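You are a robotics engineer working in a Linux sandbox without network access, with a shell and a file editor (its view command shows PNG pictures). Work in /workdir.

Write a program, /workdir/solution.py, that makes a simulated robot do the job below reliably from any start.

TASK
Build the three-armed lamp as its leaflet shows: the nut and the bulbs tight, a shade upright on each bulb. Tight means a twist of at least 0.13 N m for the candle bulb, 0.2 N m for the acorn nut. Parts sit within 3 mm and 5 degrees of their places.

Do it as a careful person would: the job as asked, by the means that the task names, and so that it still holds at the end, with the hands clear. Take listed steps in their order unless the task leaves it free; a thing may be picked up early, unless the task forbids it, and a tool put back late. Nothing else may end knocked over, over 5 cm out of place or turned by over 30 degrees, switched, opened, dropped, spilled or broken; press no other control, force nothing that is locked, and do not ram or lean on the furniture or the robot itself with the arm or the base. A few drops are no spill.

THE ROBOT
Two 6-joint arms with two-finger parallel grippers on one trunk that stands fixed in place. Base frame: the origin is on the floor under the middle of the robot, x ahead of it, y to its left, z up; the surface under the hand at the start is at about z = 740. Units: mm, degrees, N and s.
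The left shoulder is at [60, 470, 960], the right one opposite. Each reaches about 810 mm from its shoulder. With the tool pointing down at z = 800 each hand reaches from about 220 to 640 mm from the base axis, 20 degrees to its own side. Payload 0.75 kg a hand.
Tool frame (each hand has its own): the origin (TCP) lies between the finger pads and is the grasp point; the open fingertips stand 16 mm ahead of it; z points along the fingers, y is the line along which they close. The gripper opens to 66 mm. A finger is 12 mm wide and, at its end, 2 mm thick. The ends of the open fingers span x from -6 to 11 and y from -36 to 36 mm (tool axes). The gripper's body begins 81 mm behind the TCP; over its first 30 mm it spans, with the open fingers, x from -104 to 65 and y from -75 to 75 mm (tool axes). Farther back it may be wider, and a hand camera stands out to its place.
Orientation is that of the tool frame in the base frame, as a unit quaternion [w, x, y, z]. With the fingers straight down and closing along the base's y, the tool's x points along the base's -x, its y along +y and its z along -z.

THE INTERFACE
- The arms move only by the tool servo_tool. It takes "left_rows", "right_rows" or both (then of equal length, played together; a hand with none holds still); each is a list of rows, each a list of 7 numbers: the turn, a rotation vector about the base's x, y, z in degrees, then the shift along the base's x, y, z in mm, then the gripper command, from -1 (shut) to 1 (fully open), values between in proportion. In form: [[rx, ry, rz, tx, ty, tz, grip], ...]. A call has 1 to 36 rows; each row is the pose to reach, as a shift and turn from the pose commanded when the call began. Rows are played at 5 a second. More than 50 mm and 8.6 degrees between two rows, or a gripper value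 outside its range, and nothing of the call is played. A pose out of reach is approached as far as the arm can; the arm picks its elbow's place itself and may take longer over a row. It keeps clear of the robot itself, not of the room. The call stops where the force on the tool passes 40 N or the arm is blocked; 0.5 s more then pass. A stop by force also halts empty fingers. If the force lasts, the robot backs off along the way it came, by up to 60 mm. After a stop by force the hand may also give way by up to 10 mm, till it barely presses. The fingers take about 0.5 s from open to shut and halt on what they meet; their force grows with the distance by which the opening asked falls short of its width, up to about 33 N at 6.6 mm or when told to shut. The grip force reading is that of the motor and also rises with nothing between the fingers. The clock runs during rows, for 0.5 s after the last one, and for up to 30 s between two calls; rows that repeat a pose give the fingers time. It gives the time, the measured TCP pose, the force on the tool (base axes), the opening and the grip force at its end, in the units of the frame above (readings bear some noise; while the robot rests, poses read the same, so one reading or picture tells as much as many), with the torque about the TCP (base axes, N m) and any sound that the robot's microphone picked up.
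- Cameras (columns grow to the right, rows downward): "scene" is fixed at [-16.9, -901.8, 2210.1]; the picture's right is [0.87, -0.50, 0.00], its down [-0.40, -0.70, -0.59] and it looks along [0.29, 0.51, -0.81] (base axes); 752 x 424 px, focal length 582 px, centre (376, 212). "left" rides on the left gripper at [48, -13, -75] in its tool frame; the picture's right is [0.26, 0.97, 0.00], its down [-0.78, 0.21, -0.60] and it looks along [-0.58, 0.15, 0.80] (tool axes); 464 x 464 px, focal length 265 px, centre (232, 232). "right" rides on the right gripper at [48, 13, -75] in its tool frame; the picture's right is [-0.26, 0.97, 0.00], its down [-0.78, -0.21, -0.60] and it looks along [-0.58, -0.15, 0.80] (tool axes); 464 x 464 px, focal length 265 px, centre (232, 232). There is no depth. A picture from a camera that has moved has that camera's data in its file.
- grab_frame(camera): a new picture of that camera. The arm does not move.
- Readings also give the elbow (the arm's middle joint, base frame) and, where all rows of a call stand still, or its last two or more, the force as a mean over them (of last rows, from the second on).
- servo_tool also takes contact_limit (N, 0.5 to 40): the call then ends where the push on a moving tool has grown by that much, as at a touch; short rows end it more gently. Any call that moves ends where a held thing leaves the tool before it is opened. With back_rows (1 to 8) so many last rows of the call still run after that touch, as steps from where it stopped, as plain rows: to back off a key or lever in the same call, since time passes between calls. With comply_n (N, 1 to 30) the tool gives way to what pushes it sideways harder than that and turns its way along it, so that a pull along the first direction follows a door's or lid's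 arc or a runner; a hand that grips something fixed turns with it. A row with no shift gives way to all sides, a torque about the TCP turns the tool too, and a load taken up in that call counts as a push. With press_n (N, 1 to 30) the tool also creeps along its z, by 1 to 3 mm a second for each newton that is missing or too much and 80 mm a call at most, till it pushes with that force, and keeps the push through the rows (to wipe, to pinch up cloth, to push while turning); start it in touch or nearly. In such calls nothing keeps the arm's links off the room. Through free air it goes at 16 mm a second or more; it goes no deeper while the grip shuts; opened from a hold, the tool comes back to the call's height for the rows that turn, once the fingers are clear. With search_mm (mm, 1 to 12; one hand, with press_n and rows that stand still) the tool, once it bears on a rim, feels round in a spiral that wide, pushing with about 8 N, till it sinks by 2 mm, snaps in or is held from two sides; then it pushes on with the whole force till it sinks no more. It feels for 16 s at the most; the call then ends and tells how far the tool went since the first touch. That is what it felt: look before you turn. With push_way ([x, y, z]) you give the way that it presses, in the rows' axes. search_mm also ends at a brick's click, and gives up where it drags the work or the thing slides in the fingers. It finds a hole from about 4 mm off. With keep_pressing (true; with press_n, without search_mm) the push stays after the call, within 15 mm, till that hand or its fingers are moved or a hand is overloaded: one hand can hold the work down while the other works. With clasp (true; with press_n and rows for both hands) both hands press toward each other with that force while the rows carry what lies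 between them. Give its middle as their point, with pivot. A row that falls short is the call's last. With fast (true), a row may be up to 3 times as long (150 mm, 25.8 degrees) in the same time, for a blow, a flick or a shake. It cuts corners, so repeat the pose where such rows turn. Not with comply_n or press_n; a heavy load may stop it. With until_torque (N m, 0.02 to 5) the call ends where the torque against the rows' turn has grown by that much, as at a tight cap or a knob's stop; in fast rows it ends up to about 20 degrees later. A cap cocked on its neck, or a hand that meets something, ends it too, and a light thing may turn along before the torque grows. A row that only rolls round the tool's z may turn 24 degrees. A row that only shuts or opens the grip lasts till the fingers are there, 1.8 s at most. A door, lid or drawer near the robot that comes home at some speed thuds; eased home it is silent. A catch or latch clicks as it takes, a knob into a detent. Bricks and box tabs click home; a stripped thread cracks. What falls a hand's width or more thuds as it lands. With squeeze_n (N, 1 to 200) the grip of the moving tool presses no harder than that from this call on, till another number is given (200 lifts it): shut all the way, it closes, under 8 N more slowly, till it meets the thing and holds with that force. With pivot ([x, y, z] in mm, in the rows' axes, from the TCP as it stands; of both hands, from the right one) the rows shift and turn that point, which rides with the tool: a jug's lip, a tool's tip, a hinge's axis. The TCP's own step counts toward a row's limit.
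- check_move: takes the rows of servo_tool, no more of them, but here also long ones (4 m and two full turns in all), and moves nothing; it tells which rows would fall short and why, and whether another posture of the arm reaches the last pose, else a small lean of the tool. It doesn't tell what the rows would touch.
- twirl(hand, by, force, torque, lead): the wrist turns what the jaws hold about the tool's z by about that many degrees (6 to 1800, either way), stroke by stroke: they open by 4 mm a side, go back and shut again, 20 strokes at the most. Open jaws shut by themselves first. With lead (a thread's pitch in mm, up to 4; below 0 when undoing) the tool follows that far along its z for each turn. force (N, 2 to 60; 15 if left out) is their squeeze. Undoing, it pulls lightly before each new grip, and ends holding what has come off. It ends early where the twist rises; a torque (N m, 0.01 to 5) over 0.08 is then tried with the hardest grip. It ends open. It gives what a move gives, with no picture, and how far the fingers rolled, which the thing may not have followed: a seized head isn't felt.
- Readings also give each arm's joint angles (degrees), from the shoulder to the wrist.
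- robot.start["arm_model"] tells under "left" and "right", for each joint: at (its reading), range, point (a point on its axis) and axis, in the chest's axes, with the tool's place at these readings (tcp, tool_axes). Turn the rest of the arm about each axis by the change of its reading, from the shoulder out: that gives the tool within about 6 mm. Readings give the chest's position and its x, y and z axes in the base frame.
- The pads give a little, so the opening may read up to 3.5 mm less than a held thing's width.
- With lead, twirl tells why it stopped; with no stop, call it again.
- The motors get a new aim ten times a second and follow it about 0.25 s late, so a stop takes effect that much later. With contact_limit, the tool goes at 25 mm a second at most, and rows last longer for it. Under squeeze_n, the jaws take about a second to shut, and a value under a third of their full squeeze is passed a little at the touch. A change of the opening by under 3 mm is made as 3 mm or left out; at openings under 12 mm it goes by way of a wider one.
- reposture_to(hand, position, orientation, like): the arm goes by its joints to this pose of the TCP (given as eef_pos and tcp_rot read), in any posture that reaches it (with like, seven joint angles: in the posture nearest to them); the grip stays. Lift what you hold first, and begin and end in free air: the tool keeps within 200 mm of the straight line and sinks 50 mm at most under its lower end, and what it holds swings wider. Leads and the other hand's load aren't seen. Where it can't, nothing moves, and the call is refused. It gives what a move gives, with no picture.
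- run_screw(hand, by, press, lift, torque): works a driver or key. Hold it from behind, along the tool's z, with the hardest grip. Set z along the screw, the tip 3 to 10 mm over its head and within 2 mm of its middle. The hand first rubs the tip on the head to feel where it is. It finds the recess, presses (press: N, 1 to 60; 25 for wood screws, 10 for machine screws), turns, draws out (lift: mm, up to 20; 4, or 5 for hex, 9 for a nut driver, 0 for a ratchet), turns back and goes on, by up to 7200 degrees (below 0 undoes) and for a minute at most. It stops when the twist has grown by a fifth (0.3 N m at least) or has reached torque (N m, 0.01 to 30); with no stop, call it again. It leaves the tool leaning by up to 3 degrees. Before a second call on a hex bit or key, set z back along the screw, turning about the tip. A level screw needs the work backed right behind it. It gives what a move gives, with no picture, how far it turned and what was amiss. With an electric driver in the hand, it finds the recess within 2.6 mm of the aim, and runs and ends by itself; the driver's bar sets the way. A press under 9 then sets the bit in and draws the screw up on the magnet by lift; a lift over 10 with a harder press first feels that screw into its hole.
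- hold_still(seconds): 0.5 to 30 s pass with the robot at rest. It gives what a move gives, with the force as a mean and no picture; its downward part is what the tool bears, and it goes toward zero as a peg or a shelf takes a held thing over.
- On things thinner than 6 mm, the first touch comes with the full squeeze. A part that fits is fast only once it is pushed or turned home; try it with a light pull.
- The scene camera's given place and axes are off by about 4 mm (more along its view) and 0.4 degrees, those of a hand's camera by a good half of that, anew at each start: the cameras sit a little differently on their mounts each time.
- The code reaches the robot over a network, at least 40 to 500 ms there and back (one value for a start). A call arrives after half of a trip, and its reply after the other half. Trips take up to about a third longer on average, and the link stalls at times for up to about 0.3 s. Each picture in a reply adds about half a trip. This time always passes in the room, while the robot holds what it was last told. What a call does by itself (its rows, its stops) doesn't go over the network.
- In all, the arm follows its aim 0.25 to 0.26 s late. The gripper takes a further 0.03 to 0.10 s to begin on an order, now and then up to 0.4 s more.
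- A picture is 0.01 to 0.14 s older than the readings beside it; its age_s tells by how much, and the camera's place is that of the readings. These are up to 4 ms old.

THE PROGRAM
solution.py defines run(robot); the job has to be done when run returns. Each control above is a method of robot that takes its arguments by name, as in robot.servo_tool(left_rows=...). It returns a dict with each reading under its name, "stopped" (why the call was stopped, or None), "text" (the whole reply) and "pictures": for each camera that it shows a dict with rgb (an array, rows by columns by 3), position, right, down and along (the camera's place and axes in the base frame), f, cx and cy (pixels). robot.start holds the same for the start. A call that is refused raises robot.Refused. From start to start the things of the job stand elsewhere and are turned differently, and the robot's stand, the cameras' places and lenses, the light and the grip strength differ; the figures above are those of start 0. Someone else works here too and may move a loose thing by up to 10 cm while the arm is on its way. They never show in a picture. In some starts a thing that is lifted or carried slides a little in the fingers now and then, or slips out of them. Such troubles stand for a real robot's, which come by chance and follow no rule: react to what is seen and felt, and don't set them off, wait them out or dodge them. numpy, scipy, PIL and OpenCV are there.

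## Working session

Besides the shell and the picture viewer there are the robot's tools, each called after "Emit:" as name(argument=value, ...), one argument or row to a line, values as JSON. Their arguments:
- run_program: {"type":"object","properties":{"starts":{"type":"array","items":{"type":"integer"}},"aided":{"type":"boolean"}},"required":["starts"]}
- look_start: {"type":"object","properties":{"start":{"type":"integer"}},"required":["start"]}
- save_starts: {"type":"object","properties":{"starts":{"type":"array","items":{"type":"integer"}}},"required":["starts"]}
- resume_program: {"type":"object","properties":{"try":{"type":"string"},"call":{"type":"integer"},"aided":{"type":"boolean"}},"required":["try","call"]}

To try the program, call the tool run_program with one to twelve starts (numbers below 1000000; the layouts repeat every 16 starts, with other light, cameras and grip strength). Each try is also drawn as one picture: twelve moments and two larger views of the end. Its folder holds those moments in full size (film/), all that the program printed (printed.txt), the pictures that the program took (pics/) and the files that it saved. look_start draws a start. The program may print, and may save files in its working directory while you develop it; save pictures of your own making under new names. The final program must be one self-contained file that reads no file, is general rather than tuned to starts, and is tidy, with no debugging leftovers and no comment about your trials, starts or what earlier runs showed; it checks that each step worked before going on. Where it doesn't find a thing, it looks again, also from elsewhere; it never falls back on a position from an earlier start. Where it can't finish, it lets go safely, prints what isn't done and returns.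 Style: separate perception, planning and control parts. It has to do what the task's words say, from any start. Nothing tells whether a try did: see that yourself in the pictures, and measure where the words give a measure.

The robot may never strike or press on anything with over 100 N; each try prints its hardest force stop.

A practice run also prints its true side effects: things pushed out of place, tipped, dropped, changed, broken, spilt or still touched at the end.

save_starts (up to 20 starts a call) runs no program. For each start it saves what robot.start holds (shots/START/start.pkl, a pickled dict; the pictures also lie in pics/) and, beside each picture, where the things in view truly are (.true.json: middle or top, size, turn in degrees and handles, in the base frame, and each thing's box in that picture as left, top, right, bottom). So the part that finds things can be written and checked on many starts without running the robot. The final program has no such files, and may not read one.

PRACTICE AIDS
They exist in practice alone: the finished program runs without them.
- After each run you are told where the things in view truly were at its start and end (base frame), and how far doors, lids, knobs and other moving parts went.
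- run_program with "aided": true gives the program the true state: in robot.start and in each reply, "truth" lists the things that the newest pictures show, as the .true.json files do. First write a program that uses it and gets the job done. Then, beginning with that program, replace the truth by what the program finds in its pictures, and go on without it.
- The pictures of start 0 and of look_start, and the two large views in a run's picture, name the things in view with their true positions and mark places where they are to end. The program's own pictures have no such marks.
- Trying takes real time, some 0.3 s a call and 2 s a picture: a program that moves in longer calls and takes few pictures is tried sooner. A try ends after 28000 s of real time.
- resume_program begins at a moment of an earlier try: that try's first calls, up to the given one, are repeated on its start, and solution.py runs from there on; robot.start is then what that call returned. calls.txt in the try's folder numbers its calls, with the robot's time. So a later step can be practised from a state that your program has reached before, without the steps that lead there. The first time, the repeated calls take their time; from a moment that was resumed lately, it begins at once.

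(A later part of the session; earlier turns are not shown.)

```bash
cd /workdir; cat src/f_finding.py src/h_clearance.py
```

```text
# ======================================================================================
# Perception: finding things anywhere on the table
# ======================================================================================

def sphere_directions(count):
    k = np.arange(count) + 0.5
    return heading(k * 137.5078, np.degrees(np.arcsin(1 - 2 * k / count)))


ANY_AXIS = np.array([np.eye(3)] + [turn_onto(Z, d) for d in sphere_directions(140)])
STANDING = {COLUMN: 120, ARM_RACK: 360, BULB_RACK: 180, SLEEVE_BOARD: 180, LEAFLET: 360}
CORES = {COLUMN: 8.0, ARM_RACK: 8.0, HOLDER_ON_PAN: 26.0}
CELL = 4.0
GRID_CORNER = np.array([160.0, -720.0, TABLE_Z + 2])
GRID_COUNTS = np.array([180, 370, 46])


def cell_centres(cells):
    return GRID_CORNER + cells * CELL


def cells_of(points):
    return np.moveaxis(np.clip((points - GRID_CORNER) / CELL + 0.5, 0, GRID_COUNTS - 1).astype(np.intp), -1, 0)


def gathered(picture, layers, level):
    """Layers of a picture spread over one level of the grid, counting less from afar."""
    shape = tuple(GRID_COUNTS[:2])
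    H, depth = picture.plan_view(cell_centres(Z * level), CELL, shape)
    return flattened(layers, H, shape) * ((depth > 30) * (300 / np.maximum(depth, 250)) ** 2)[..., None]


class Backdrop:
    """The table top's outline and the leaflet that stands on it."""

    def __init__(self, pictures):
        sums = sum(gathered(p, np.dstack([p.classes[CLOTH] / np.float32(255) * ~p.fingers, ~p.fingers]), 0) for p in pictures)
        cloth = sums[..., 0] / (sums[..., 1] + 0.1)
        plain = ndimage.binary_opening(cloth > 0.55, iterations=3)
        labels = ndimage.label(plain)[0]
        cells = np.argwhere(labels == np.bincount(labels[plain]).argmax())
        outline = cv2.boxPoints(cv2.minAreaRect((GRID_CORNER[:2] + cells * CELL).astype(np.float32)))
        self.table = Hull(CLOTH, [(x, y, z) for x, y in outline for z in (0, 2000)])
        self.leaflet = self._find_leaflet(np.minimum(cloth, 0.4), pictures)

    @staticmethod
    def _find_leaflet(cloth, pictures):
        def border(margin):
            corners = np.array([[60, 210 + margin, 0], [-margin, 210 + margin, 0]])
            corners = np.vstack([corners, corners[::-1] * [1, -1, 1]])
            return np.vstack([spread(a, b, 12) for a, b in zip(corners, corners[1:])])

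        places = np.stack(np.meshgrid(np.arange(540, 860, 6), np.arange(-260, 260, 8), TABLE_Z), -1).reshape(-1, 1, 3)
        poses = pose(places, about(Z, np.arange(-24, 25, 2))).reshape(-1, 4, 4).astype(np.float32)
        inside, outside = (cloth[tuple(cells_of(apply(poses, border(margin)))[:2])].mean(1) for margin in (-7, 7))
        guess = Thing(LEAFLET, poses[(outside - inside).argmax()].astype(float))
        return verify(guess, pictures, [])

    def weights(self, picture):
        """How much each pixel counts: fully before the table, little before the room, not before the leaflet."""
        uv = np.moveaxis(np.mgrid[1.5:picture.size[1]:4, 1.5:picture.size[0]:4][::-1], 0, -1)
        ground = picture.on_level(uv)
        weights = np.where(self.table.distance(ground) < -4, 1, 0.25) * (picture.rays(uv)[..., 2] < -0.1)
        back = inverse(self.leaflet.T)
        eye, ground = apply(back, pos(picture.T)[None])[0], apply(back, ground)
        weights *= (ground[..., 0] < -4) | (np.abs(ground[..., 1]) > 216)
        facing = heading(180, 30)
        share = dot(eye, facing) / (dot(eye - ground, facing) + 1e-9)
        hit = eye + (ground - eye) * share[..., None]
        weights *= (share < 0) | (share > 1) | (np.abs(hit[..., 1]) > 216) | (hit[..., 2] > 270)
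        return cv2.resize(weights.astype(np.float32), tuple(picture.size), interpolation=cv2.INTER_NEAREST) * ~picture.fingers


class Votes:
    """For each cell of the space over the table, how far the pictures agree on a material that no known thing explains."""

    def __init__(self, pictures, backdrop, known):
        self.table = backdrop.table
        stacks = []
        for picture in pictures:
            fresh = 1 - (picture.cover(known) * picture.classes).max(0) / np.float32(255)
            layers = np.dstack([*picture.classes[:CLOTH] * fresh, picture.classes[CLOTH], 75 + 180 * fresh])
            layers *= backdrop.weights(picture)[..., None]
            stacks.append([np.ascontiguousarray(four, np.uint8) for four in (layers[..., :4], layers[..., -4:])])
        self.values = np.zeros((CLOTH, *GRID_COUNTS), np.float16)
        for level in range(GRID_COUNTS[2]):
            low, high = (sum(gathered(p, stack[k], level) for p, stack in zip(pictures, stacks)) for k in (0, 1))
            shares = (np.dstack([low, high[..., 1]]) - 1.5 * high[..., 2:3]) / (high[..., 3:] + 100)
            self.values[..., level] = np.maximum(shares, -0.4).transpose(2, 0, 1)
        self.support = np.full(GRID_COUNTS[:2], TABLE_Z, np.float32)
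        for thing in known:
            self.erase(thing)

    def erase(self, thing):
        """Take the votes away that a known thing accounts for."""
        corners = apply(thing.T, thing.shape.points)
        low, high = cells_of(corners.min(0) - 12), cells_of(corners.max(0) + 16)
        cells = np.moveaxis(np.mgrid[low[0]:high[0], low[1]:high[1], low[2]:high[2]], 0, -1)
        gaps = thing.distance(cell_centres(cells), 20)
        region = self.values[:, low[0]:high[0], low[1]:high[1], low[2]:high[2]]
        region[:, gaps < -1] = -0.4
        if thing.shape is not LEAFLET:
            tops = np.where(gaps < 3, cell_centres(cells)[..., 2], TABLE_Z).max(2)
            np.maximum.at(self.support, (cells[..., 0, 0], cells[..., 0, 1]), tops)
        for material in set(thing.shape.materials) - {TRIM}:
            region[material][gaps < 4] = np.minimum(region[material][gaps < 4], 0)

    def scorer(self, shape, count):
        """A function that rates poses of the shape: its material inside its skin, and none just outside."""
        rays = shape.points[:, None] + shape.normals[:, None] * np.arange(4, 60, 3)[:, None]
        exposed = np.nonzero((shape.distance(rays).min(1) > 1) & (shape.materials != TRIM))[0]
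        picked = exposed[np.linspace(0, len(exposed) - 1, min(count, len(exposed))).astype(int)]
        points, normals, materials = shape.points[picked], shape.normals[picked], shape.materials[picked]
        skin = np.vstack([points - normals * 1.5, points + normals * (5 + shape.radius / 15)]).astype(np.float32)

        def rate(poses):
            placed = apply(poses.astype(np.float32), skin)
            cells = cells_of(placed)
            inside, outside = np.split(self.values[(np.tile(materials, 2), *cells)].astype(np.float32), 2, -1)
            afloat = (placed[..., 2] - self.support[cells[0], cells[1]]).min(-1) * (shape is not HOLDER_ON_PAN)
            heights, beyond = np.split(placed[..., 2] - TABLE_Z, 2, -1)
            inside = np.where(heights < -2, -0.4, inside)
            return inside.mean(-1) - 0.5 * (np.maximum(outside, 0) * (beyond > 0)).mean(-1) - 0.4 * ramp(afloat, 3, 20)
        return lambda poses: np.concatenate([rate(poses[k:k + 8000]) for k in range(0, len(poses), 8000)])

    def _borne(self, cells, height):
        """Which cells lie over the table, no higher than that over what could bear a thing."""
        centres = cell_centres(cells)
        return (self.table.distance(centres) < 12) & (centres[:, 2] - self.support[cells[:, 0], cells[:, 1]] < height)

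    def leftovers(self, count):
        """Places where the pictures show something that no known thing explains."""
        values = ndimage.uniform_filter(np.maximum(self.values[:WOOD].max(0), 0).astype(np.float32), 3)
        cells = np.argwhere(values > 0.2)
        cells = cells[self._borne(cells, 40)]
        places, found = cell_centres(cells[np.argsort(-values[tuple(cells.T)])]), []
        while len(places) and len(found) < count:
            found.append(places[0])
            places = places[norm(places - places[0]) > 80]
        return found

    def guesses(self, shape, count):
        """The best few poses for a shape, well apart, with their scores."""
        standing, core = shape in STANDING, Z * CORES.get(shape, shape.middle[2])
        values = self.values[DARK if shape is HOLDER_ON_PAN else np.bincount(shape.materials).argmax()]
        stride = 2 if shape.radius < 50 else 3
        cells = np.argwhere(values[::stride, ::stride, ::1 if standing else 2] > 0.15) * [stride, stride, 2 - standing]
        cells = cells[self._borne(cells, 100 if shape is HOLDER_ON_PAN else shape.radius) & ((cells[:, 2] == core[2] // CELL) | (not standing))]
        seeds = cell_centres(cells[np.argsort(-values[tuple(cells.T)])[:3000]])
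        if not len(seeds):
            return []
        if standing:
            seeds[:, 2] = TABLE_Z + core[2]
        turns = about(Z, np.arange(0, STANDING[shape], 7.5)) if standing else ANY_AXIS
        poses = pose(seeds[:, None] - turns @ core, turns).reshape(-1, 4, 4)
        poses = poses[np.argsort(-self.scorer(shape, 60 if standing else 30)(poses))[:15000]]
        rate, found = self.scorer(shape, 200), []
        poses = poses[np.argsort(-rate(poses))]
        while len(poses) and len(found) < count:
            found.append(climb(poses[0], shape, rate, standing))
            near = norm(apply(poses, core[None])[:, 0] - apply(poses[0], core[None])) < max(16, 0.45 * shape.radius)
            alike = angle_between(poses[:, :3, 0 if standing else 2], poses[0, :3, 0 if standing else 2]) < 55
            poses = poses[~(near & alike)]
        return found


def climb(T, shape, rate, standing):
    """Improve a pose by ever smaller random steps; returns it with its score."""
    random = np.random.default_rng(0)
    free = np.array([0, 0, 1, 1, 1, 0]) * 0.6 if standing else np.ones(6)
    centred = T @ pose(shape.middle)
    for size in (1.0, 0.7, 0.5, 0.3):
        steps = random.normal(size=(120, 6)) * [9, 9, 9, 4, 4, 4] * free * size
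        steps[0] = 0
        scores = rate(nudged(centred, steps) @ pose(-shape.middle))
        centred = nudged(centred, steps[np.argsort(-scores)[:6]].mean(0))
    T = centred @ pose(-shape.middle)
    return T, float(rate(T[None])[0])


def best_views(thing, pictures, count=6):
    """The pictures that show a thing largest, from different sides."""
    points = apply(thing.T, thing.shape.points[:40])
    sights = np.reshape([thing.middle - pos(picture.T) for picture in pictures], (-1, 3))
    worth = np.array([picture.sees(points)[1].mean() for picture in pictures]) * (150 / np.maximum(norm(sights), 100)) ** 1.5
    chosen = []
    while len(chosen) < count and worth.max(initial=0) > 0.03:
        chosen.append(worth.argmax())
        worth = worth * ramp(angle_between(sights, sights[chosen[-1]]), -15, 45)
        worth[chosen] = 0
    return [pictures[k] for k in chosen]


def colour_match(thing, pictures, others=()):
    """The share of a thing's visible surface that has its material's colour in the pictures."""
    total = count = 0.0
    samples = [(apply(part.T, part.shape.points[:150]), part.shape.normals[:150] @ rot(part.T).T, part.shape.materials[:150])
               for part in thing.family]
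    points, normals, materials = (np.concatenate(column) for column in zip(*samples))
    for picture in pictures:
        pixels, seen = picture.sees(points)
        seen &= dot(unit(pos(picture.T) - points), normals) > 0.35
        seen[seen] = ~hidden(points[seen], pos(picture.T), [*thing.family, *others])
        total += picture.classes[materials[seen], pixels[seen, 1], pixels[seen, 0]].sum() / 255
        count += seen.sum()
    return total / max(count, 8)


def rated(thing, fit, pictures, others):
    """A copy of the thing at a fitted pose, with its quality from edges and colours."""
    thing = thing.at(fit.T)
    thing.quality = fit.share * np.sqrt(colour_match(thing, pictures, others)) * ramp(fit.counts.sum(), 10, 50)
    return thing


def verify(guess, pictures, others):
    """Fit a guess to the pictures that show it best; returns the thing as they have it."""
    shape, views, starts = guess.shape, best_views(guess, pictures), [guess.T]
    if shape is NUT:
        axes = np.vstack([heading(np.arange(0, 360, 45)), Z])
        starts += list(pose(guess.middle, frame(axes, np.cross(axes, [0.1, 0.2, 1]))) @ pose(-shape.middle))
    if guess.riders:
        starts += list(guess.T @ pose(R=about(Z, [-16, -8, 8, 16])))
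    fit = best_fit(guess, starts, views, others, (0.3, 0.3, 8, 8, 8, 0.6) if shape in STANDING else (12, 6))
    if shape is COLUMN and not guess.riders:
        fit = fit_sockets(Thing(shape, fit.T), views, others)
    thing = rated(guess, fit, views, others)
    if shape is SHADE:
        thing.T = fit_spokes(thing, views)
    if shape is SLEEVE and axis_z(thing.T)[2] < 0:
        thing.T = thing.T @ SLEEVE_FLIP
    return thing


def overlap(a, b):
    """The share of a's surface that lies in or on b."""
    return float((b.distance(apply(a.T, a.shape.points), 5) < 1).mean())


def is_sure(thing):
    return thing.quality > (0.45 if thing.shape is SHADE or thing.shape in STANDING else 0.6)


def find(shape, count, votes, pictures, known):
    """Up to `count` things of a shape, other than the known ones."""
    if shape is ARM:
        rate, guesses = votes.scorer(ARM, 250), []
        for T, score in votes.guesses(HOLDER_ON_PAN, 6 + 5 * count):
            poses = T @ pose(R=about(Z, np.arange(0, 360, 8))) @ inverse(HOLDER)
            guesses.append(climb(poses[rate(poses).argmax()], ARM, rate, False))
    else:
        guesses = votes.guesses(shape, 4 + 5 * count)
    found = []
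    for T, score in sorted(guesses, key=lambda pair: -pair[1]):
        sure = [thing for thing in found if is_sure(thing)]
        if score > 0.05 and len(sure) < count and all(overlap(Thing(shape, T), thing) < 0.2 for thing in sure):
            thing = verify(Thing(shape, T), pictures, known + sure)
            if all(overlap(thing, other) < 0.3 for other in known + sure):
                found.append(thing)
    things = []
    for thing in sorted(found, key=lambda thing: -thing.quality):
        if thing.quality > 0.33 and len(things) < count and all(overlap(thing, other) < 0.3 for other in things):
            things.append(thing)
            votes.erase(thing)
    return things


STOCK = [{COLUMN: 1, SHADE: 3, ARM_RACK: 1, BULB_RACK: 1, SLEEVE_BOARD: 1}, {ARM: 3}, {COVER: 1, BULB: 3}, {SLEEVE: 3, NUT: 1}]


def lacking(group, things):
    """How many of each shape in a group of the stock are not among the things."""
    counts = {shape: count - sum(thing.shape is shape for thing in things) for shape, count in group.items()}
    return {shape: count for shape, count in counts.items() if count > 0}


def take_stock(pictures, backdrop, known):
    """The known things and those of the rest that the pictures show, found from large to small."""
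    known = list(known)
    for group in STOCK:
        if lacking(group, known):
            votes = Votes(pictures, backdrop, known)
            for shape, count in lacking(group, known).items():
                known += find(shape, count, votes, pictures, known)
    return known


# ======================================================================================
# Planning: clearance and paths
# ======================================================================================

class Probe:
    """Points of a moving body, in small clusters so that far things are ruled out quickly."""

    def __init__(self, points, spacing, padding=0.0):
        seeds = points[thinned(points, spacing)]
        owner = norm(points[:, None] - seeds).argmin(1)
        self.clusters = np.array([np.resize(points[owner == k], (np.bincount(owner).max(), 3)) for k in range(len(seeds))])
        self.centres = self.clusters.mean(1)
        self.radii = norm(self.clusters - self.centres[:, None]).max(1)
        self.points, self.padding = points, padding

    def clearance(self, poses, things, within):
        """For each pose, the gap to the table and the things, cut off at `within`."""
        reach = within + self.padding
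        gaps = np.minimum((poses[:, 2, :3] @ self.points.T).min(1) + poses[:, 2, 3] - TABLE_Z, reach)
        centres = apply(poses, self.centres)
        for thing in things:
            rows, columns = np.nonzero(thing.distance(centres, reach + self.radii.max() + 1) - self.radii < gaps[:, None])
            if len(rows):
                np.minimum.at(gaps, rows, thing.distance(apply(poses[rows], self.clusters[columns]), reach).min(1))
        return gaps - self.padding


def finger_probe(shape):
    skin = shape.pieces[0].surface(1.5)[0]
    tip = skin[skin[:, 2] > -4]
    return Probe(np.vstack([tip[thinned(tip, 2.5)], shape.points]), 16)


FINGER_PROBES = [finger_probe(shape) for shape in FINGERS]
PALM_PROBE = Probe(PALM.points, 36, 4)
LINK_PROBE = Probe(np.outer(np.arange(0, 301, 20), Z), 50, 46)


@functools.cache
def load_probe(shape):
    return Probe(shape.points, 20)


def hand_clearance(tools, openings, things, within):
    """The gap that fingers and palm keep at these tool poses."""
    half = np.broadcast_to(openings, len(tools))[:, None] * Y / 2
    gaps = [probe.clearance(tools @ pose(half * side), things, within) for probe, side in zip(FINGER_PROBES, (1, -1))]
    return np.minimum.reduce([*gaps, PALM_PROBE.clearance(tools, things, within)])


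def forearm_pose(elbow, wrist):
    return pose(elbow, frame(wrist - elbow, np.cross(wrist - elbow, [0.01, 0.02, 1])))


def hand_body(tool, opening):
    return [*fingers(tool, opening), Thing(PALM, tool)]


def arm_body(kinematics, joints, opening):
    """An arm as things that the other one has to avoid."""
    elbow, wrist, tool = kinematics.links(joints)
    return [*hand_body(tool, opening), Thing(LINK, forearm_pose(elbow, wrist))]


class Space:
    """The room that one arm has among some things, with its opening and its load (posed in the tool)."""

    MARGIN = 22.0

    def __init__(self, kinematics, things, opening, load=None, table=None):
        self.kinematics, self.opening, self.load, self.table = kinematics, opening, load, table
        self.things = [*things, Thing(TRUNK, pose())]

    def clearance(self, joints, within=MARGIN, opening=None):
        """The smallest gap for each set of joint angles; -99 out of reach."""
        result = np.full(len(joints), -99.0)
        valid = self.kinematics.room(joints) > -1.5
        if valid.any():
            elbow, wrist, tools = self.kinematics.links(joints[valid])
            openings = np.broadcast_to(self.opening if opening is None else opening, len(joints))[valid]
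            gaps = [hand_clearance(tools, openings, self.things, within),
                    LINK_PROBE.clearance(forearm_pose(elbow, wrist), self.things, within)]
            if self.load:
                gaps.append(load_probe(self.load.shape).clearance(tools @ self.load.T, self.things, within))
            result[valid] = np.minimum.reduce(gaps)
        return result

    def line_clearance(self, starts, shifts, steps, within=8.0, opening=None):
        """The smallest gap while tool poses go straight by these shifts; -99 where they cannot."""
        gaps, before = np.full(len(starts), float(within)), None
        for share in np.linspace(0, 1, steps):
            joints = self.kinematics.solve(shifted(starts, shifts * share))
            if before is not None:
                joints[~(np.abs(joints - before).max(1) < 40)] = np.nan
            joints[gaps < -3] = np.nan
            gaps, before = np.minimum(gaps, self.clearance(joints, within, opening)), joints
        return gaps

    def retreat(self, joints):
        """The tool pose to which a hand that is close to something best goes straight; None where it need not or cannot."""
        kinematics, tool = self.kinematics, self.kinematics.tool(joints)
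        homeward = unit((kinematics.shoulder - pos(tool)) * [1, 1, 0])
        goals = np.array([kinematics.backed(tool, back) for back in (40, 70)]
                         + [shifted(tool, (Z + homeward * lean) * rise) for rise in (25, 45, 90) for lean in (0, 0.4, 1.5)])
        lines = kinematics.solve(nudged(tool, np.linspace(0, 1, 13)[:, None, None] * difference(goals, tool)))
        gaps = np.maximum(self.clearance(lines.reshape(-1, 6), 12), -12).reshape(13, -1)
        scores = gaps[1:].min(0) + gaps[1:4].mean(0) + gaps[-1] - norm(pos(goals) - pos(tool)) / 100
        usable = (np.abs(np.diff(lines, axis=0)).max((0, 2)) < 20) & (gaps[-1] > gaps[0]) & (gaps[0] < 8)
        return goals[np.where(usable, scores, -np.inf).argmax()] if usable.any() else None

    def _risk(self, joints):
        """How far a load goes beyond its bounds: over the table's edge, or leaning."""
        if not self.load:
            return np.zeros(len(joints))
        poses = self.kinematics.tool(joints) @ self.load.T
        outside = self.table.distance(apply(poses, self.load.shape.middle[None])[:, 0]) + 25
        return np.maximum(np.maximum(outside, angle_between(axis_z(poses), Z) - MOST_LEAN.get(self.load.shape, 180)), 0)

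    def _stations(self, start, goal, count, risk):
        """Free joint angles round and above the straight way."""
        random = np.random.default_rng(count)
        between = start + (goal - start) * np.clip(random.uniform(-0.3, 1.3, (count * 8, 1)), 0, 1)
        scales = random.uniform(0.1, 1, (len(between), 1))
        tools = self.kinematics.tool(between)
        turns = random.normal(size=(len(tools), 3)) * 30
        if self.load and self.load.shape in MOST_LEAN:
            tools[:, :3, :3] = np.array([turn_onto(axis, Z) for axis in axis_z(tools @ self.load.T)]) @ rot(tools)
            turns *= Z
        shifts = random.normal(size=(len(tools), 3)) * [110, 110, 70] + Z * 110
        ends = self.kinematics.tool(np.array([start, goal]))
        tools = [shifted(ends, Z * 45), shifted(ends, Z * 100), ends @ pose(-Z * 60), nudged(tools, np.hstack([turns, shifts]) * scales)]
        joints = self.kinematics.solve(np.concatenate(tools))
        joints = joints[self.kinematics.room(joints) > 2]
        return joints[(self.clearance(joints) > self.MARGIN - 0.1) & (self._risk(joints) < risk)][:count]

    def path(self, start, goal):
        """Joint waypoints from start to goal, or None. Tight ends may be left and entered gradually."""
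        ends = np.array([start, goal])
        end_gaps, end_tools, risk = self.clearance(ends), self.kinematics.tool(ends), self._risk(ends).max() + 4

        def is_free(a, b):
            joints = np.linspace(a, b, int(travel(a, b) / 14) + 3)[1:-1]
            steps = difference(self.kinematics.tool(joints)[:, None], end_tools)
            needed = (end_gaps - 3 + 0.15 * (norm(steps[..., 3:]) + norm(steps[..., :3]))).min(1)
            needed = np.minimum(needed, self.MARGIN - 2)
            return self._risk(joints).max() < risk and all((self.clearance(joints[k::3]) > needed[k::3]).all() for k in (1, 0, 2))

        if is_free(start, goal):
            return [goal]
        for count in (40, 150):
            nodes = np.vstack([ends, self._stations(start, goal, count, risk)])
            costs, checked = travel(nodes[:, None], nodes) + 60, set()
            costs[0, 1] = costs[1, 0] = np.inf
            while len(checked) < 4 * count:
                lengths, before = dijkstra(costs, indices=1, return_predecessors=True)
                if np.isinf(lengths[0]):
                    break
                route = [0]
                while route[-1] != 1:
                    route.append(before[route[-1]])
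                for i, j in zip(route, route[1:]):
                    if (i, j) not in checked:
                        checked |= {(i, j)}
                        if not is_free(nodes[i], nodes[j]):
                            costs[i, j] = costs[j, i] = np.inf
                            costs[:, [i, j]] += 25  # so that the search turns to other stations
                            break
                else:
                    return list(nodes[route[1:]])
        return None


MOST_LEAN = {COLUMN: 6, SHADE: 20}


def travel(a, b):
    """Roughly how far the hand's corners go between two sets of joint angles."""
    return norm((a - b) * [9, 9, 7, 3.5, 3.5, 2])
```

```bash
cd /workdir; cat src/i_grasps.py src/j_site.py
```

```text
# ======================================================================================
# Planning: grasps, hand-overs and viewpoints
# ======================================================================================

OPEN = 66.0
STAND_OFF = 55.0
LIFT = 45.0
FINGER_MIDDLE = 2.5
SIDE_OVERLAP = 60.0
PASSING = 7.0  # what a hand-over takes off a plan's score
SPINS = pose(R=about(Z, np.arange(0, 360, 15)))
ALOFT = pose(Z * 2000)

Grasp = collections.namedtuple("Grasp", "T width mounts give")


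def pinches(place, tilts, depth):
    """Tool poses that close along a place's y, coming from its z side tilted towards its x side."""
    ways = -heading(0, 90 - np.asarray(tilts, float))
    turns = np.concatenate([frame(ways, Y), frame(ways, -Y)])
    return place @ pose(R=turns) @ pose([-FINGER_MIDDLE, 0, -depth])


def opening_for(widths):
    return np.minimum(widths + 15, OPEN)


class Grasps:
    """The kinds of grasp on a part: tool poses in its frame, with widths, merits and whether they serve for mounting.

    For a round part each kind stands for all its spins about the part's axis. The jaws may shut by `give` more than a width.
    A part that has to stay upright is `sided`: it cannot be carried through a whole roll of the wrist, so each kind
    comes twice, once for either side of the roll's range.
    """

    def __init__(self, shape, *families, spins=SPINS, give=5.5, sided=False):
        self.spins, self.give = spins if shape.round else SPINS[:1], give
        self.poses = np.concatenate([family[0].reshape(-1, 4, 4) for family in families])
        columns = [np.concatenate([np.resize(family[k], family[0].size // 16) for family in families]) for k in (1, 2, 3)]
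        part = [Thing(shape, ALOFT)]
        fits = hand_clearance(ALOFT @ self.poses, columns[0] + 3, part, 3) > 0
        for back in (0, 15, 30, 45):
            fits &= hand_clearance(ALOFT @ self.poses @ pose(-Z * back), opening_for(columns[0]), part, 3) > 1.5
        kinds = np.repeat(np.nonzero(fits)[0], 1 + sided)
        self.poses, self.widths, self.merits, self.mounts = (column[kinds] for column in (self.poses, *columns))
        self.sides = np.resize([1, -1], len(kinds)) * sided

    def scores(self, space, parts, rise, kinds=slice(None)):
        """Scores for each of the part's poses, each spin and each kind."""
        tools = parts[..., None, None, :, :] @ self.spins[:, None] @ self.poses[kinds]
        scores = reach_scores(space, tools, self.widths[kinds], rise)
        return np.where(space.kinematics.solve(tools)[..., 5] * self.sides[kinds] < -SIDE_OVERLAP, -np.inf, scores)

    def one(self, spin, kind):
        return Grasp(self.spins[spin] @ self.poses[kind], self.widths[kind], self.mounts[kind], self.give)


@functools.cache
def grasps_of(shape):
    def across(height, width, depths):
        return [(pinches(pose(Z * height), range(0, 181, 15), depth), width, (depths[0] - depth) / 4, True) for depth in depths]

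    if shape is COLUMN:
        return Grasps(shape, (SOCKETS[:, None] @ pinches(pose([2, 0, -11]), range(-30, 76, 15), 8), 18.1, 0.0, False),
                      (SPINS[:, None] @ pinches(pose(Z * 108), range(0, 76, 15), 8), 7.8, -4.0, False))
    if shape is ARM:
        block_, bow = pose([4.5, 0, 7.5]), pose([66, 0, -26.6], about(Y, 90))
        return Grasps(shape, (pinches(block_, range(-30, 31, 15), 10.5), 13.1, 2.0, True),
                      *((HOLDER @ SPINS[:, None] @ pinches(pose(Z * 29), range(0, 136, 15), depth), 20.7, merit, False)
                        for depth, merit in ((5, 0.0), (9, -1.0))),
                      (bow @ SPINS[:, None] @ pinches(pose(), range(60, 121, 15), 11), 8.5, -4.0, False))
    if shape is SHADE:
        walls = {tilt: pose([25.4 - abs(tilt) / 50, tilt / 9, 73.6], about(Y, abs(tilt) / 10 - 17.5) @ about(Z, -90))
                 for tilt in range(-45, 46, 15)}
        return Grasps(shape, *((pinches(wall, [tilt], 4 + abs(tilt) / 11), 6.5, -(tilt / 30) ** 2, True) for tilt, wall in walls.items()),
                      spins=SPINS[[3, 4, 5, 11, 12, 13, 19, 20, 21]], sided=True)
    return Grasps(shape, *{
        COVER: across(5.5, 51.6, (12.5,)) + across(7, 51.6, (12.5,)),
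        NUT: across(12, 24.5, (6, 9)),
        SLEEVE: across(23.9, 28, (7, 10)),
        BULB: across(43, 35.3, (2, 6, 9))}[shape])


GIRTHS = {NUT: (13, 24.5, 6), SLEEVE: (23.9, 28, 11), BULB: (43, 35.3, 5)}  # height, width, and more width at 30 degrees askew


def far_grasps(thing, shoulder):
    """Fingertip grasps, only good for shifting, on a round part at the end of an arm's reach: askew or lengthwise."""
    (height, width, more), length = GIRTHS[thing.shape], 2 * thing.shape.middle[2]
    random, count = np.random.default_rng(4), 8000
    ways = heading(azimuth(thing.middle - shoulder) + random.uniform(-45, 45, count), random.uniform(-72, -33, count))
    turns = rot(thing.T).T @ frame(ways, np.cross(Z, ways)) @ about(Z, random.uniform(-35, 35, count))
    skews = np.abs(90 - angle_between(turns[..., 1], Z))
    along = (skews > 80) & (length < 55)
    heights = np.where(along, length / 2, height + random.uniform(-3, 3, count))
    poses = pose(np.outer(heights, Z), turns) @ pose([-FINGER_MIDDLE, 0, -11.5])
    widths, kept = np.where(along, length + 1, width + more * skews / 30), along | (skews < 32)
    merits = -2 - np.where(along, 90 - skews, skews) / 10
    return Grasps(thing.shape, (poses[kept], widths[kept], merits[kept], False), spins=SPINS[:1], give=14)


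def comfort(kinematics, tools):
    """A score for tool poses: far from the joints' ends, the wrist not turned over, and not leaning much."""
    joints, lean = kinematics.solve(tools), angle_between(axis_z(tools), -Z)
    return np.minimum(kinematics.room(joints), 12) / 3 - (lean / 45) ** 2 - 3 * ramp(np.abs(joints[..., 3]), 70, 150)


def stand_off(tools):
    """Where the hand waits before it goes in to these poses, and after it has let go."""
    return shifted(tools @ pose(-Z * STAND_OFF), Z * 15)


def reach_scores(space, tools, widths, rise):
    """Scores of tool poses that are entered or left with open fingers, and with shut ones from `rise` above."""
    flat, widths = tools.reshape(-1, 4, 4), np.broadcast_to(widths, tools.shape[:-2]).ravel()
    scores = np.full(len(flat), -np.inf)
    rows = np.nonzero((space.kinematics.room(space.kinematics.solve(flat)) > 1) & (axis_z(flat)[:, 2] < 0.3))[0]
    gaps = space.line_clearance(flat[rows], -axis_z(flat[rows]) * STAND_OFF, 4, opening=opening_for(widths[rows]))
    rows, gaps = rows[gaps > 0.5], gaps[gaps > 0.5]
    gaps = np.minimum(gaps, space.clearance(space.kinematics.solve(stand_off(flat[rows])), 14, OPEN) - 6)
    gaps = np.minimum(gaps, space.line_clearance(flat[rows], Z * rise, 3, opening=widths[rows]))
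    scores[rows] = np.where(gaps > 0.5, 3 * np.log(np.maximum(gaps, 0.5) / 8) + comfort(space.kinematics, flat[rows]), -np.inf)
    return scores.reshape(tools.shape[:-2])


def placing_scores(kinematics, shape, goals, things, rise):
    """For each goal and kind of grasp on a part, the score of the best way to mount the part there."""
    grasps = grasps_of(shape)
    scores = np.full((len(goals), len(grasps.poses)), -np.inf)
    scores[:, grasps.mounts] = grasps.scores(Space(kinematics, things, OPEN), goals, rise, grasps.mounts).max(1)
    return scores


def hardest_first(shape, parts, placings):
    """Merits for the goals: the most for the one that is hardest for the arm which is likely to mount the later parts."""
    middle = np.mean([part.middle for part in parts], 0)
    arms = sorted(placings, key=lambda arm: norm(arm.kinematics.shoulder - middle))
    ease = np.maximum(placings[arms[shape is ARM]].max(1), -3)
    return 1.5 * (ease.min() - ease)


def burial(thing, things):
    """From 0 to 1, how surely a part would take one of the things with it as it is lifted."""
    lifted = shifted(thing.T, np.outer([10, 20, 30, LIFT], Z))
    return ramp(load_probe(thing.shape).clearance(lifted, things, 2).min(), 0, -3)


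def lift_for(thing, things):
    """How far a part has to rise to come clear of what it lies in or sits on."""
    heights = np.array([LIFT, 65, 90])
    return heights[load_probe(thing.shape).clearance(shifted(thing.T, np.outer(heights, Z)), things, 6).argmax()]


def picking_scores(kinematics, thing, grasps, things, tried):
    """Scores for each spin and kind of grasp on a part where it lies; tool poses tried before count less."""
    scores = grasps.scores(Space(kinematics, things, OPEN), thing.T, lift_for(thing, things)) + grasps.merits
    for tool in tried:
        steps = difference(thing.T @ grasps.spins[:, None] @ grasps.poses, tool)
        scores -= 3 * ramp(norm(steps[..., :3]) + norm(steps[..., 3:]), 50, 10)
    return scores - 8 * burial(thing, things)


def passing_scores(shape, holding, width, wanted):
    """Scores for each spin and kind of the wanted grasps on a part, while another hand holds it and then lets go."""
    grasps, giver = grasps_of(shape), ALOFT @ holding
    spins, kinds = np.nonzero(np.isfinite(np.tile(wanted, (len(grasps.spins), 1))))
    tools, gaps = ALOFT @ grasps.spins[spins] @ grasps.poses[kinds], np.full(len(kinds), 12.0)
    for back, opens in itertools.product((0, 25, STAND_OFF), ("taker", "giver")):
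        rows, moved = gaps > 2, pose(-Z * back)
        if opens == "taker":
            gap = hand_clearance(tools[rows] @ moved, opening_for(grasps.widths[kinds[rows]]), hand_body(giver, width), 12)
        else:
            gap = hand_clearance(tools[rows], grasps.widths[kinds[rows]], hand_body(giver @ moved, opening_for(width)), 12)
        gaps[rows] = np.minimum(gaps[rows], gap)
    scores = np.full((len(grasps.spins), len(wanted)), -np.inf)
    scores[spins, kinds] = np.where(gaps > 2, wanted[kinds] + 3 * np.log(np.maximum(gaps, 2) / 12), -np.inf)
    return scores


def taking_scores(shape, own, givers):
    """How welcome each kind of grasp is to a hand that takes a part over: to mount it, or else to pass it back.

    `own` and `givers` are the two hands' placing scores.
    """
    grasps = grasps_of(shape)
    if np.isfinite(own).any() or np.isinf(givers).all() or shape.round:
        return own + grasps.merits
    relays = np.where(grasps.mounts, -np.inf, grasps.merits) - PASSING
    return np.max([passing_scores(shape, grasps.poses[k], grasps.widths[k], relays + givers[k] + grasps.merits[k])[0]
                   for k in np.nonzero(np.isfinite(givers))[0]], 0)


def plan_pick(arms, thing, things, placings, tried):
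    """Score, arm and grasp for picking a part up so that this arm can mount it, or else can pass it on."""
    grasps, best = grasps_of(thing.shape), (-np.inf, None, None)
    scores = {arm: picking_scores(arm.kinematics, thing, grasps, things, tried) for arm in arms}
    for arm in arms:
        totals = scores[arm] + placings[arm]
        if totals.max() > best[0]:
            best = totals.max(), arm, grasps.one(*np.unravel_index(totals.argmax(), totals.shape))
    for arm, other in (arms, arms[::-1]) if thing.shape is not SHADE else ():
        wanted = taking_scores(thing.shape, placings[other], placings[arm]) - PASSING
        for kind in np.argsort(-scores[arm].max(0))[:12 if thing.shape.round else 60]:
            if scores[arm][:, kind].max() + wanted.max() <= best[0]:
                break
            grasp = grasps.one(scores[arm][:, kind].argmax(), kind)
            total = scores[arm][:, kind].max() + passing_scores(thing.shape, grasp.T, grasp.width, wanted).max()
            if total > best[0]:
                best = total, arm, grasp
    return best


def plan_shift(arms, thing, things, places, tried):
    """Score, arm, grasp and place for carrying a part to one of these places, of which the first are best."""
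    best, options = (-np.inf, None, None, None), [(arm, grasps_of(thing.shape)) for arm in arms]
    if thing.shape in GIRTHS:
        options += [(arm, far_grasps(thing, arm.kinematics.shoulder)) for arm in arms
                    if 560 < norm(thing.middle - arm.kinematics.shoulder) < 800]
    for arm, grasps in options if len(places) else ():
        scores = picking_scores(arm.kinematics, thing, grasps, things, tried)
        for spin, kind in zip(*np.unravel_index(np.argsort(-scores, axis=None)[:25], scores.shape)):
            if scores[spin, kind] + 4 <= best[0]:
                break
            grasp = grasps.one(spin, kind)
            totals = reach_scores(Space(arm.kinematics, things, OPEN), places @ grasp.T, grasp.width, LIFT)
            totals += scores[spin, kind] - np.linspace(0, 3, len(places))
            if totals.max() > best[0]:
                best = totals.max(), arm, grasp, places[totals.argmax()]
    return best


def handy_places(shape, places, things, placings):
    """Those places from which an arm could take a part straight to its seat, by the arms' placing scores; best first."""
    grasps, scores = grasps_of(shape), np.full(len(places), -np.inf)
    for arm, placing in placings.items():
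        kinds = np.argsort(-placing)[:min(16, np.isfinite(placing).sum())]
        totals = grasps.scores(Space(arm.kinematics, things, OPEN), places, LIFT, kinds) + placing[kinds]
        scores = np.maximum(scores, totals.max((1, 2), initial=-np.inf))
    return places[np.argsort(-scores)[:np.isfinite(scores).sum()]]


def plan_place(arm, holding, goals, things, rise, merits=0.0):
    """The best of the goals, spun as need be, at which the arm can put a load that it holds at that tool pose; or None."""
    goals = goals[:, None] @ (SPINS if arm.load.shape.round else SPINS[:1])
    tools = goals @ holding
    scores = reach_scores(Space(arm.kinematics, things, OPEN), tools, arm.opening, rise) + np.reshape(merits, (-1, 1))
    joints = np.nan_to_num(arm.kinematics.solve(tools))
    scores -= travel(joints, arm.joints) / 600
    if arm.load.shape in MOST_LEAN:
        scores -= 20 * ramp(np.abs(joints[..., 5] - arm.joints[5]), 150, 260)
    return goals.reshape(-1, 4, 4)[scores.argmax()] if np.isfinite(scores).any() else None


WOUND_BACK = -160.0


def plan_thread_grip(arms, point, things):
    """The arm that can best turn something about the plumb line through a point: with its tool pose and stand-off."""
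    best = -np.inf, None
    for arm in arms:
        kinematics = arm.kinematics
        tool = pose(point, frame(-Z, Y))
        tool = tool @ pose(R=about(Z, WOUND_BACK - np.nan_to_num(kinematics.solve(tool)[5]) * kinematics.signs[5]))
        joints = kinematics.solve(np.array([tool, kinematics.backed(tool, STAND_OFF + 10)]))
        room = kinematics.room(joints)
        if room[0] > best[0] and room[0] > 0 and Space(kinematics, things, OPEN).clearance(joints)[1] > 6:
            best = room[0], (arm, tool, joints[1])
    return best[1]


def viewpoints(camera, space, start, points, screens, others, distance, lowest):
    """Joint angles from which the camera sees some points well past the screens, best first.

    `others` are places that they have been seen from; a view from another side is worth more.
    """
    random, target, count = np.random.default_rng(2), points.mean(0), 2500
    sights = -heading(random.uniform(0, 360, count), random.uniform(lowest, 75, count))
    eyes = target - sights * distance * random.uniform(0.9, 1.8, (count, 1))
    aims = frame(sights, random.normal(size=(count, 3)) * 0.7 - Z) @ turn(random.uniform([-20, -12, 0], [0, 12, 0], (count, 3)))
    joints = camera.kinematics.solve(pose(eyes, aims) @ inverse(camera.mount))
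    costs = travel(joints, start) / 400 + 4 * norm(eyes - target) / distance + ramp(camera.kinematics.room(joints), 10, 3)
    for other in others:
        costs += 4 * np.abs(dot(sights, unit(target - other))) ** 3
    rows = np.nonzero(camera.kinematics.room(joints) > 3)[0]
    rows = rows[np.argsort(costs[rows])]
    rows = rows[space.clearance(joints[rows]) > space.MARGIN - 1][:70]
    costs = costs[rows] + [9 * hidden(points, eye, screens).mean() for eye in eyes[rows]]
    return joints[rows[np.argsort(costs)]]


def hand_overs(giver, taker, things, table, wanted):
    """Ways to pass the giver's load on, best first: the giver's joints and the taker's grasp.

    `wanted` scores the kinds of grasp for the taker.
    """
    load, grasps = giver.load, grasps_of(giver.load.shape)
    merits = passing_scores(load.shape, inverse(load.T), giver.opening, wanted)
    spins, kinds = np.unravel_index(np.argsort(-merits, axis=None)[:min(24, np.isfinite(merits).sum())], merits.shape)

    random = np.random.default_rng(3)
    middles = random.uniform([280, -200, 850], [540, 200, 1080], (9000, 3))
    poses = pose(middles, Rotation.random(len(middles), random_state=random).as_matrix()) @ pose(-load.shape.middle)
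    joints = giver.kinematics.solve(poses @ inverse(load.T))
    scores = np.minimum(giver.kinematics.room(joints), 20) / 5 - middles[:, 2] / 80 - travel(joints, giver.joints) / 500
    scores -= 3 * ramp(table.distance(middles), -70, 0) + 3 * ramp(np.abs(joints[:, 3]), 70, 150)
    usable = giver.kinematics.room(joints) > 6
    usable[usable] = Space(giver.kinematics, things, giver.opening, load).clearance(joints[usable], 30) > 28
    poses, joints, scores = poses[usable], joints[usable], scores[usable]

    tools = poses[:, None] @ grasps.spins[spins] @ grasps.poses[kinds]
    near, far = (taker.kinematics.solve(tools @ pose(-Z * back)) for back in (0, STAND_OFF))
    room = np.minimum(taker.kinematics.room(near), taker.kinematics.room(far))
    totals = scores[:, None] + merits[spins, kinds] + np.minimum(room, 20) / 5 - 3 * ramp(np.abs(near[..., 3]), 70, 150)
    totals[~((room > 6) & (np.abs(near - far).max(-1) < 40))] = -np.inf
    for i, j in zip(*np.unravel_index(np.argsort(-totals, axis=None)[:min(300, np.isfinite(totals).sum())], totals.shape)):
        ends, grasp = np.array([near[i, j], far[i, j]]), grasps.one(spins[j], kinds[j])
        retreat = giver.kinematics.solve(giver.kinematics.tool(joints[i]) @ pose(-Z * STAND_OFF))
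        body = arm_body(giver.kinematics, joints[i], giver.opening)
        if (Space(taker.kinematics, things, OPEN).clearance(ends).min() > 20
                and Space(taker.kinematics, body, opening_for(grasp.width)).clearance(ends).min() > 2
                and Space(giver.kinematics, things, OPEN).clearance(retreat[None])[0] > 15
                and np.abs(retreat - joints[i]).max() < 40):
            yield joints[i], grasp


# ======================================================================================
# Planning: where the lamp is built, and how the heavy column slides there
# ======================================================================================

HOLDERS = SOCKETS @ HOLDER
SHOULDERS = np.array([Kinematics(hand).shoulder[:2] for hand in HANDS])
BASE_RADIUS = 69.5
FARTHEST_THREAD = 578.0


def thread_reach(sites):
    """How far the farthest thread lies from its nearer shoulder: threads are turned from straight above."""
    threads = apply(sites, np.vstack([pos(HOLDERS), Z]))[..., None, :2]
    return norm(threads - SHOULDERS).min(-1).max(-1)


def segment_distance(points, a, b):
    """For each segment on the table's plane, its distance from the nearest of the points."""
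    points, a, b = points[:, :2], a[..., None, :2], b[..., None, :2]
    along = np.clip(dot(points - a, b - a) / np.maximum(dot(b - a, b - a), 1e-9), 0, 1)
    return norm(points - a - along[..., None] * (b - a)).min(-1)


def way_gap(thing, start, sites):
    """The gap between a thing and the column's base as that slides from the start to each site."""
    return segment_distance(apply(thing.T, thing.shape.points[:80]), pos(start), pos(sites)) - BASE_RADIUS


def arms_gap(thing, sites):
    """The gap, seen from above, between a thing and the lamp's arms at each site."""
    holders = apply(sites, pos(HOLDERS))
    return segment_distance(apply(thing.T, thing.shape.points[:40]), pos(sites)[..., None, :], holders).min(-1) - 23


def choose_site(column, fixed, loose, table):
    """The column's best pose to build on: in reach of both hands, with few parts in the way."""
    spots = np.stack(np.meshgrid(np.arange(290, 470, 10), np.arange(-200, 201, 10), column.T[2, 3]), -1).reshape(-1, 3)
    turns = np.arange(-60, 61, 7.5)
    sites = pose(spots[:, None], about(Z, turns) @ rot(column.T)).reshape(-1, 4, 4)
    turned, ways = np.abs(np.tile(turns, len(spots))), norm(pos(sites) - pos(column.T))
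    sites, turned, ways = np.concatenate([sites, column.T[None]]), np.append(turned, 0), np.append(ways, 0)
    moves = ways > 0
    reach, edge = thread_reach(sites) + 6 * moves, -table.distance(pos(sites)) - BASE_RADIUS
    usable = (reach < FARTHEST_THREAD) & (turned <= 0.3 * ways) & (edge > -12 + 12 * moves) & (sites[:, 0, 3] > 310)
    sites, turned, ways, moves, reach, edge = (a[usable] for a in (sites, turned, ways, moves, reach, edge))
    costs = 3.0 * moves + ways / 150 + turned / 40 + (np.maximum(reach - 530, 0) / 28) ** 2 + ramp(edge, 20, 0)
    farther = ramp(norm(pos(sites)[:, None, :2] - SHOULDERS).max(1), 560, 670)
    costs += farther * (2 + 1.5 * sum(thing.shape is ARM and axis_z(thing.T)[2] < 0.8 for thing in loose))
    for shade in (thing for thing in loose if thing.shape is SHADE):
        shoulder = SHOULDERS[norm(SHOULDERS - shade.middle[:2]).argmin()]
        costs += ramp(norm(apply(sites, pos(HOLDERS))[..., :2] - shoulder), 690, 710).sum(1)
    costs += 0.6 * ramp(table.distance(apply(sites, pos(HOLDERS))).max(1), -40, 20)
    for thing in fixed:
        needed = np.minimum(12, way_gap(thing, column.T, column.T) - 1)
        gaps = way_gap(thing, column.T, sites)
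        costs += np.where(gaps < needed, np.inf, 1.5 * ramp(gaps, 30, 12) * moves)
        costs += 6 * ramp(arms_gap(thing, sites), 40, 0) * (thing.shape not in STANDING)
    for thing in loose:
        blocks = np.maximum(ramp(way_gap(thing, column.T, sites), 24, 18) * moves, ramp(arms_gap(thing, sites), 40, 5))
        costs += blocks * (2.0 if thing.shape in (ARM, SHADE) else 1.3)
    return sites[costs.argmin()] if np.isfinite(costs).any() else None


def creep_off(tools, poses):
    """How far the fingers may slide on the column as they drag it along these poses; pushing at its hub, they do not."""
    lengthwise = np.cross(tools[:, :3, 1], Z)
    pulls = dot(np.diff(pos(poses), axis=0, prepend=pos(poses)[:1]), lengthwise)
    outward = dot(pos(tools @ pose([FINGER_MIDDLE, 0, 8])) - pos(poses), lengthwise)
    return np.cumsum(np.abs(pulls) * (outward * np.sign(pulls) > -10))


def plan_haul(arms, column, things, site):
    """The arm and grasp with which the column gets farthest towards the site, and its poses on the way."""
    step = difference(site, column.T)
    poses = nudged(column.T, np.linspace(0, 1, int(norm(step[3:]) / 6) + 3)[:, None] * step)
    grasps, best = grasps_of(COLUMN), (-np.inf, None)
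    for arm in arms:
        space = Space(arm.kinematics, things, OPEN)
        scores = reach_scores(space, column.T @ grasps.poses, grasps.widths, 0) + grasps.merits
        outward = unit(pos(column.T)[:2] - arm.kinematics.shoulder[:2])
        scores += 5 * abs(dot(outward, unit(step[3:5])))
        for k in np.nonzero(np.isfinite(scores))[0]:
            tools = poses @ grasps.poses[k]
            joints, retreats = (arm.kinematics.solve(tools @ pose(-Z * back)) for back in (0, STAND_OFF))
            fine = (np.minimum(arm.kinematics.room(joints), arm.kinematics.room(retreats)) > 2) & (np.abs(joints - retreats).max(1) < 40)
            fine[1:] &= np.abs(np.diff(joints, axis=0)).max(1) < 8
            fine &= space.clearance(joints, 14, opening_for(grasps.widths[k])) > 10
            fine &= creep_off(tools, poses) < 1.3 * grasps.widths[k]
            count = int(np.cumprod(fine).sum())
            score = scores[k] + 14 * count / len(poses)
            if count >= min(len(poses), 4) and score > best[0]:
                best = score, (arm, grasps.one(0, k), poses[:count])
    return best[1]


def in_the_way(thing, start, site):
    """Whether a loose part would be hit by the sliding column, or be left under the lamp's arms."""
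    slides = norm(pos(site) - pos(start)) > 0
    return slides and way_gap(thing, start, site) < 16 or arms_gap(thing, site) < 18


def out_of_reach(arms, part, fixed, site):
    """Whether a far part would be hard to pick up, once the lamp has grown at its site."""
    if norm(part.middle[:2] - SHOULDERS).min() < 600:
        return False
    lamp = [Thing(COLUMN, site)] + [Thing(ARM, T) for T in site @ SOCKETS]
    if part.shape in (BULB, SHADE):
        lamp += [Thing(BULB, T) for T in site @ HOLDERS @ pose(Z * 35)]
    return all(picking_scores(arm.kinematics, part, grasps_of(part.shape), fixed + lamp, []).max() < -3 for arm in arms)


def resting_height(thing):
    return thing.middle[2] - apply(thing.T, thing.shape.points)[:, 2].min()


def spare_places(thing, things, table, start, site, shoulders, count):
    """Poses for a part, lying as it does now, on free table handy to one of the shoulders; best first.

    They keep clear of the column's way from its start to its site.
    """
    spots = np.stack(np.meshgrid(np.arange(240, 680, 20), np.arange(-700, 701, 20), TABLE_Z + 12), -1).reshape(-1, 3)
    size = norm(apply(thing.T, thing.shape.points)[:, :2] - thing.middle[:2]).max()
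    way = spread(pos(start), pos(site), 10)
    gaps = [-table.distance(spots) - 25, segment_distance(way, spots, spots) - BASE_RADIUS - 12, norm((spots - pos(site))[:, :2]) - 160]
    gaps += [segment_distance(apply(other.T, other.shape.points), spots, spots) for other in things]
    gaps = np.minimum.reduce(gaps) - size
    reach = norm(spots[:, None, :2] - shoulders).min(1)
    costs = norm(spots - thing.middle) / 250 - np.minimum(gaps, 55) / 10 + 6 * ramp(reach, 480, 720) + 3 * ramp(reach, 380, 260)
    spots, chosen = spots[gaps > 10][np.argsort(costs[gaps > 10])], []
    while len(spots) and len(chosen) < count:
        chosen.append(spots[0] + Z * (resting_height(thing) - 12))
        spots = spots[norm(spots - spots[0]) > 70]
    middles = pose(np.reshape(chosen, (-1, 1, 3)), about(Z, [0, 45, -45, 90, -90, 135, -135, 180]) @ rot(thing.T))
    return (middles @ pose(-thing.shape.middle)).reshape(-1, 4, 4)
```

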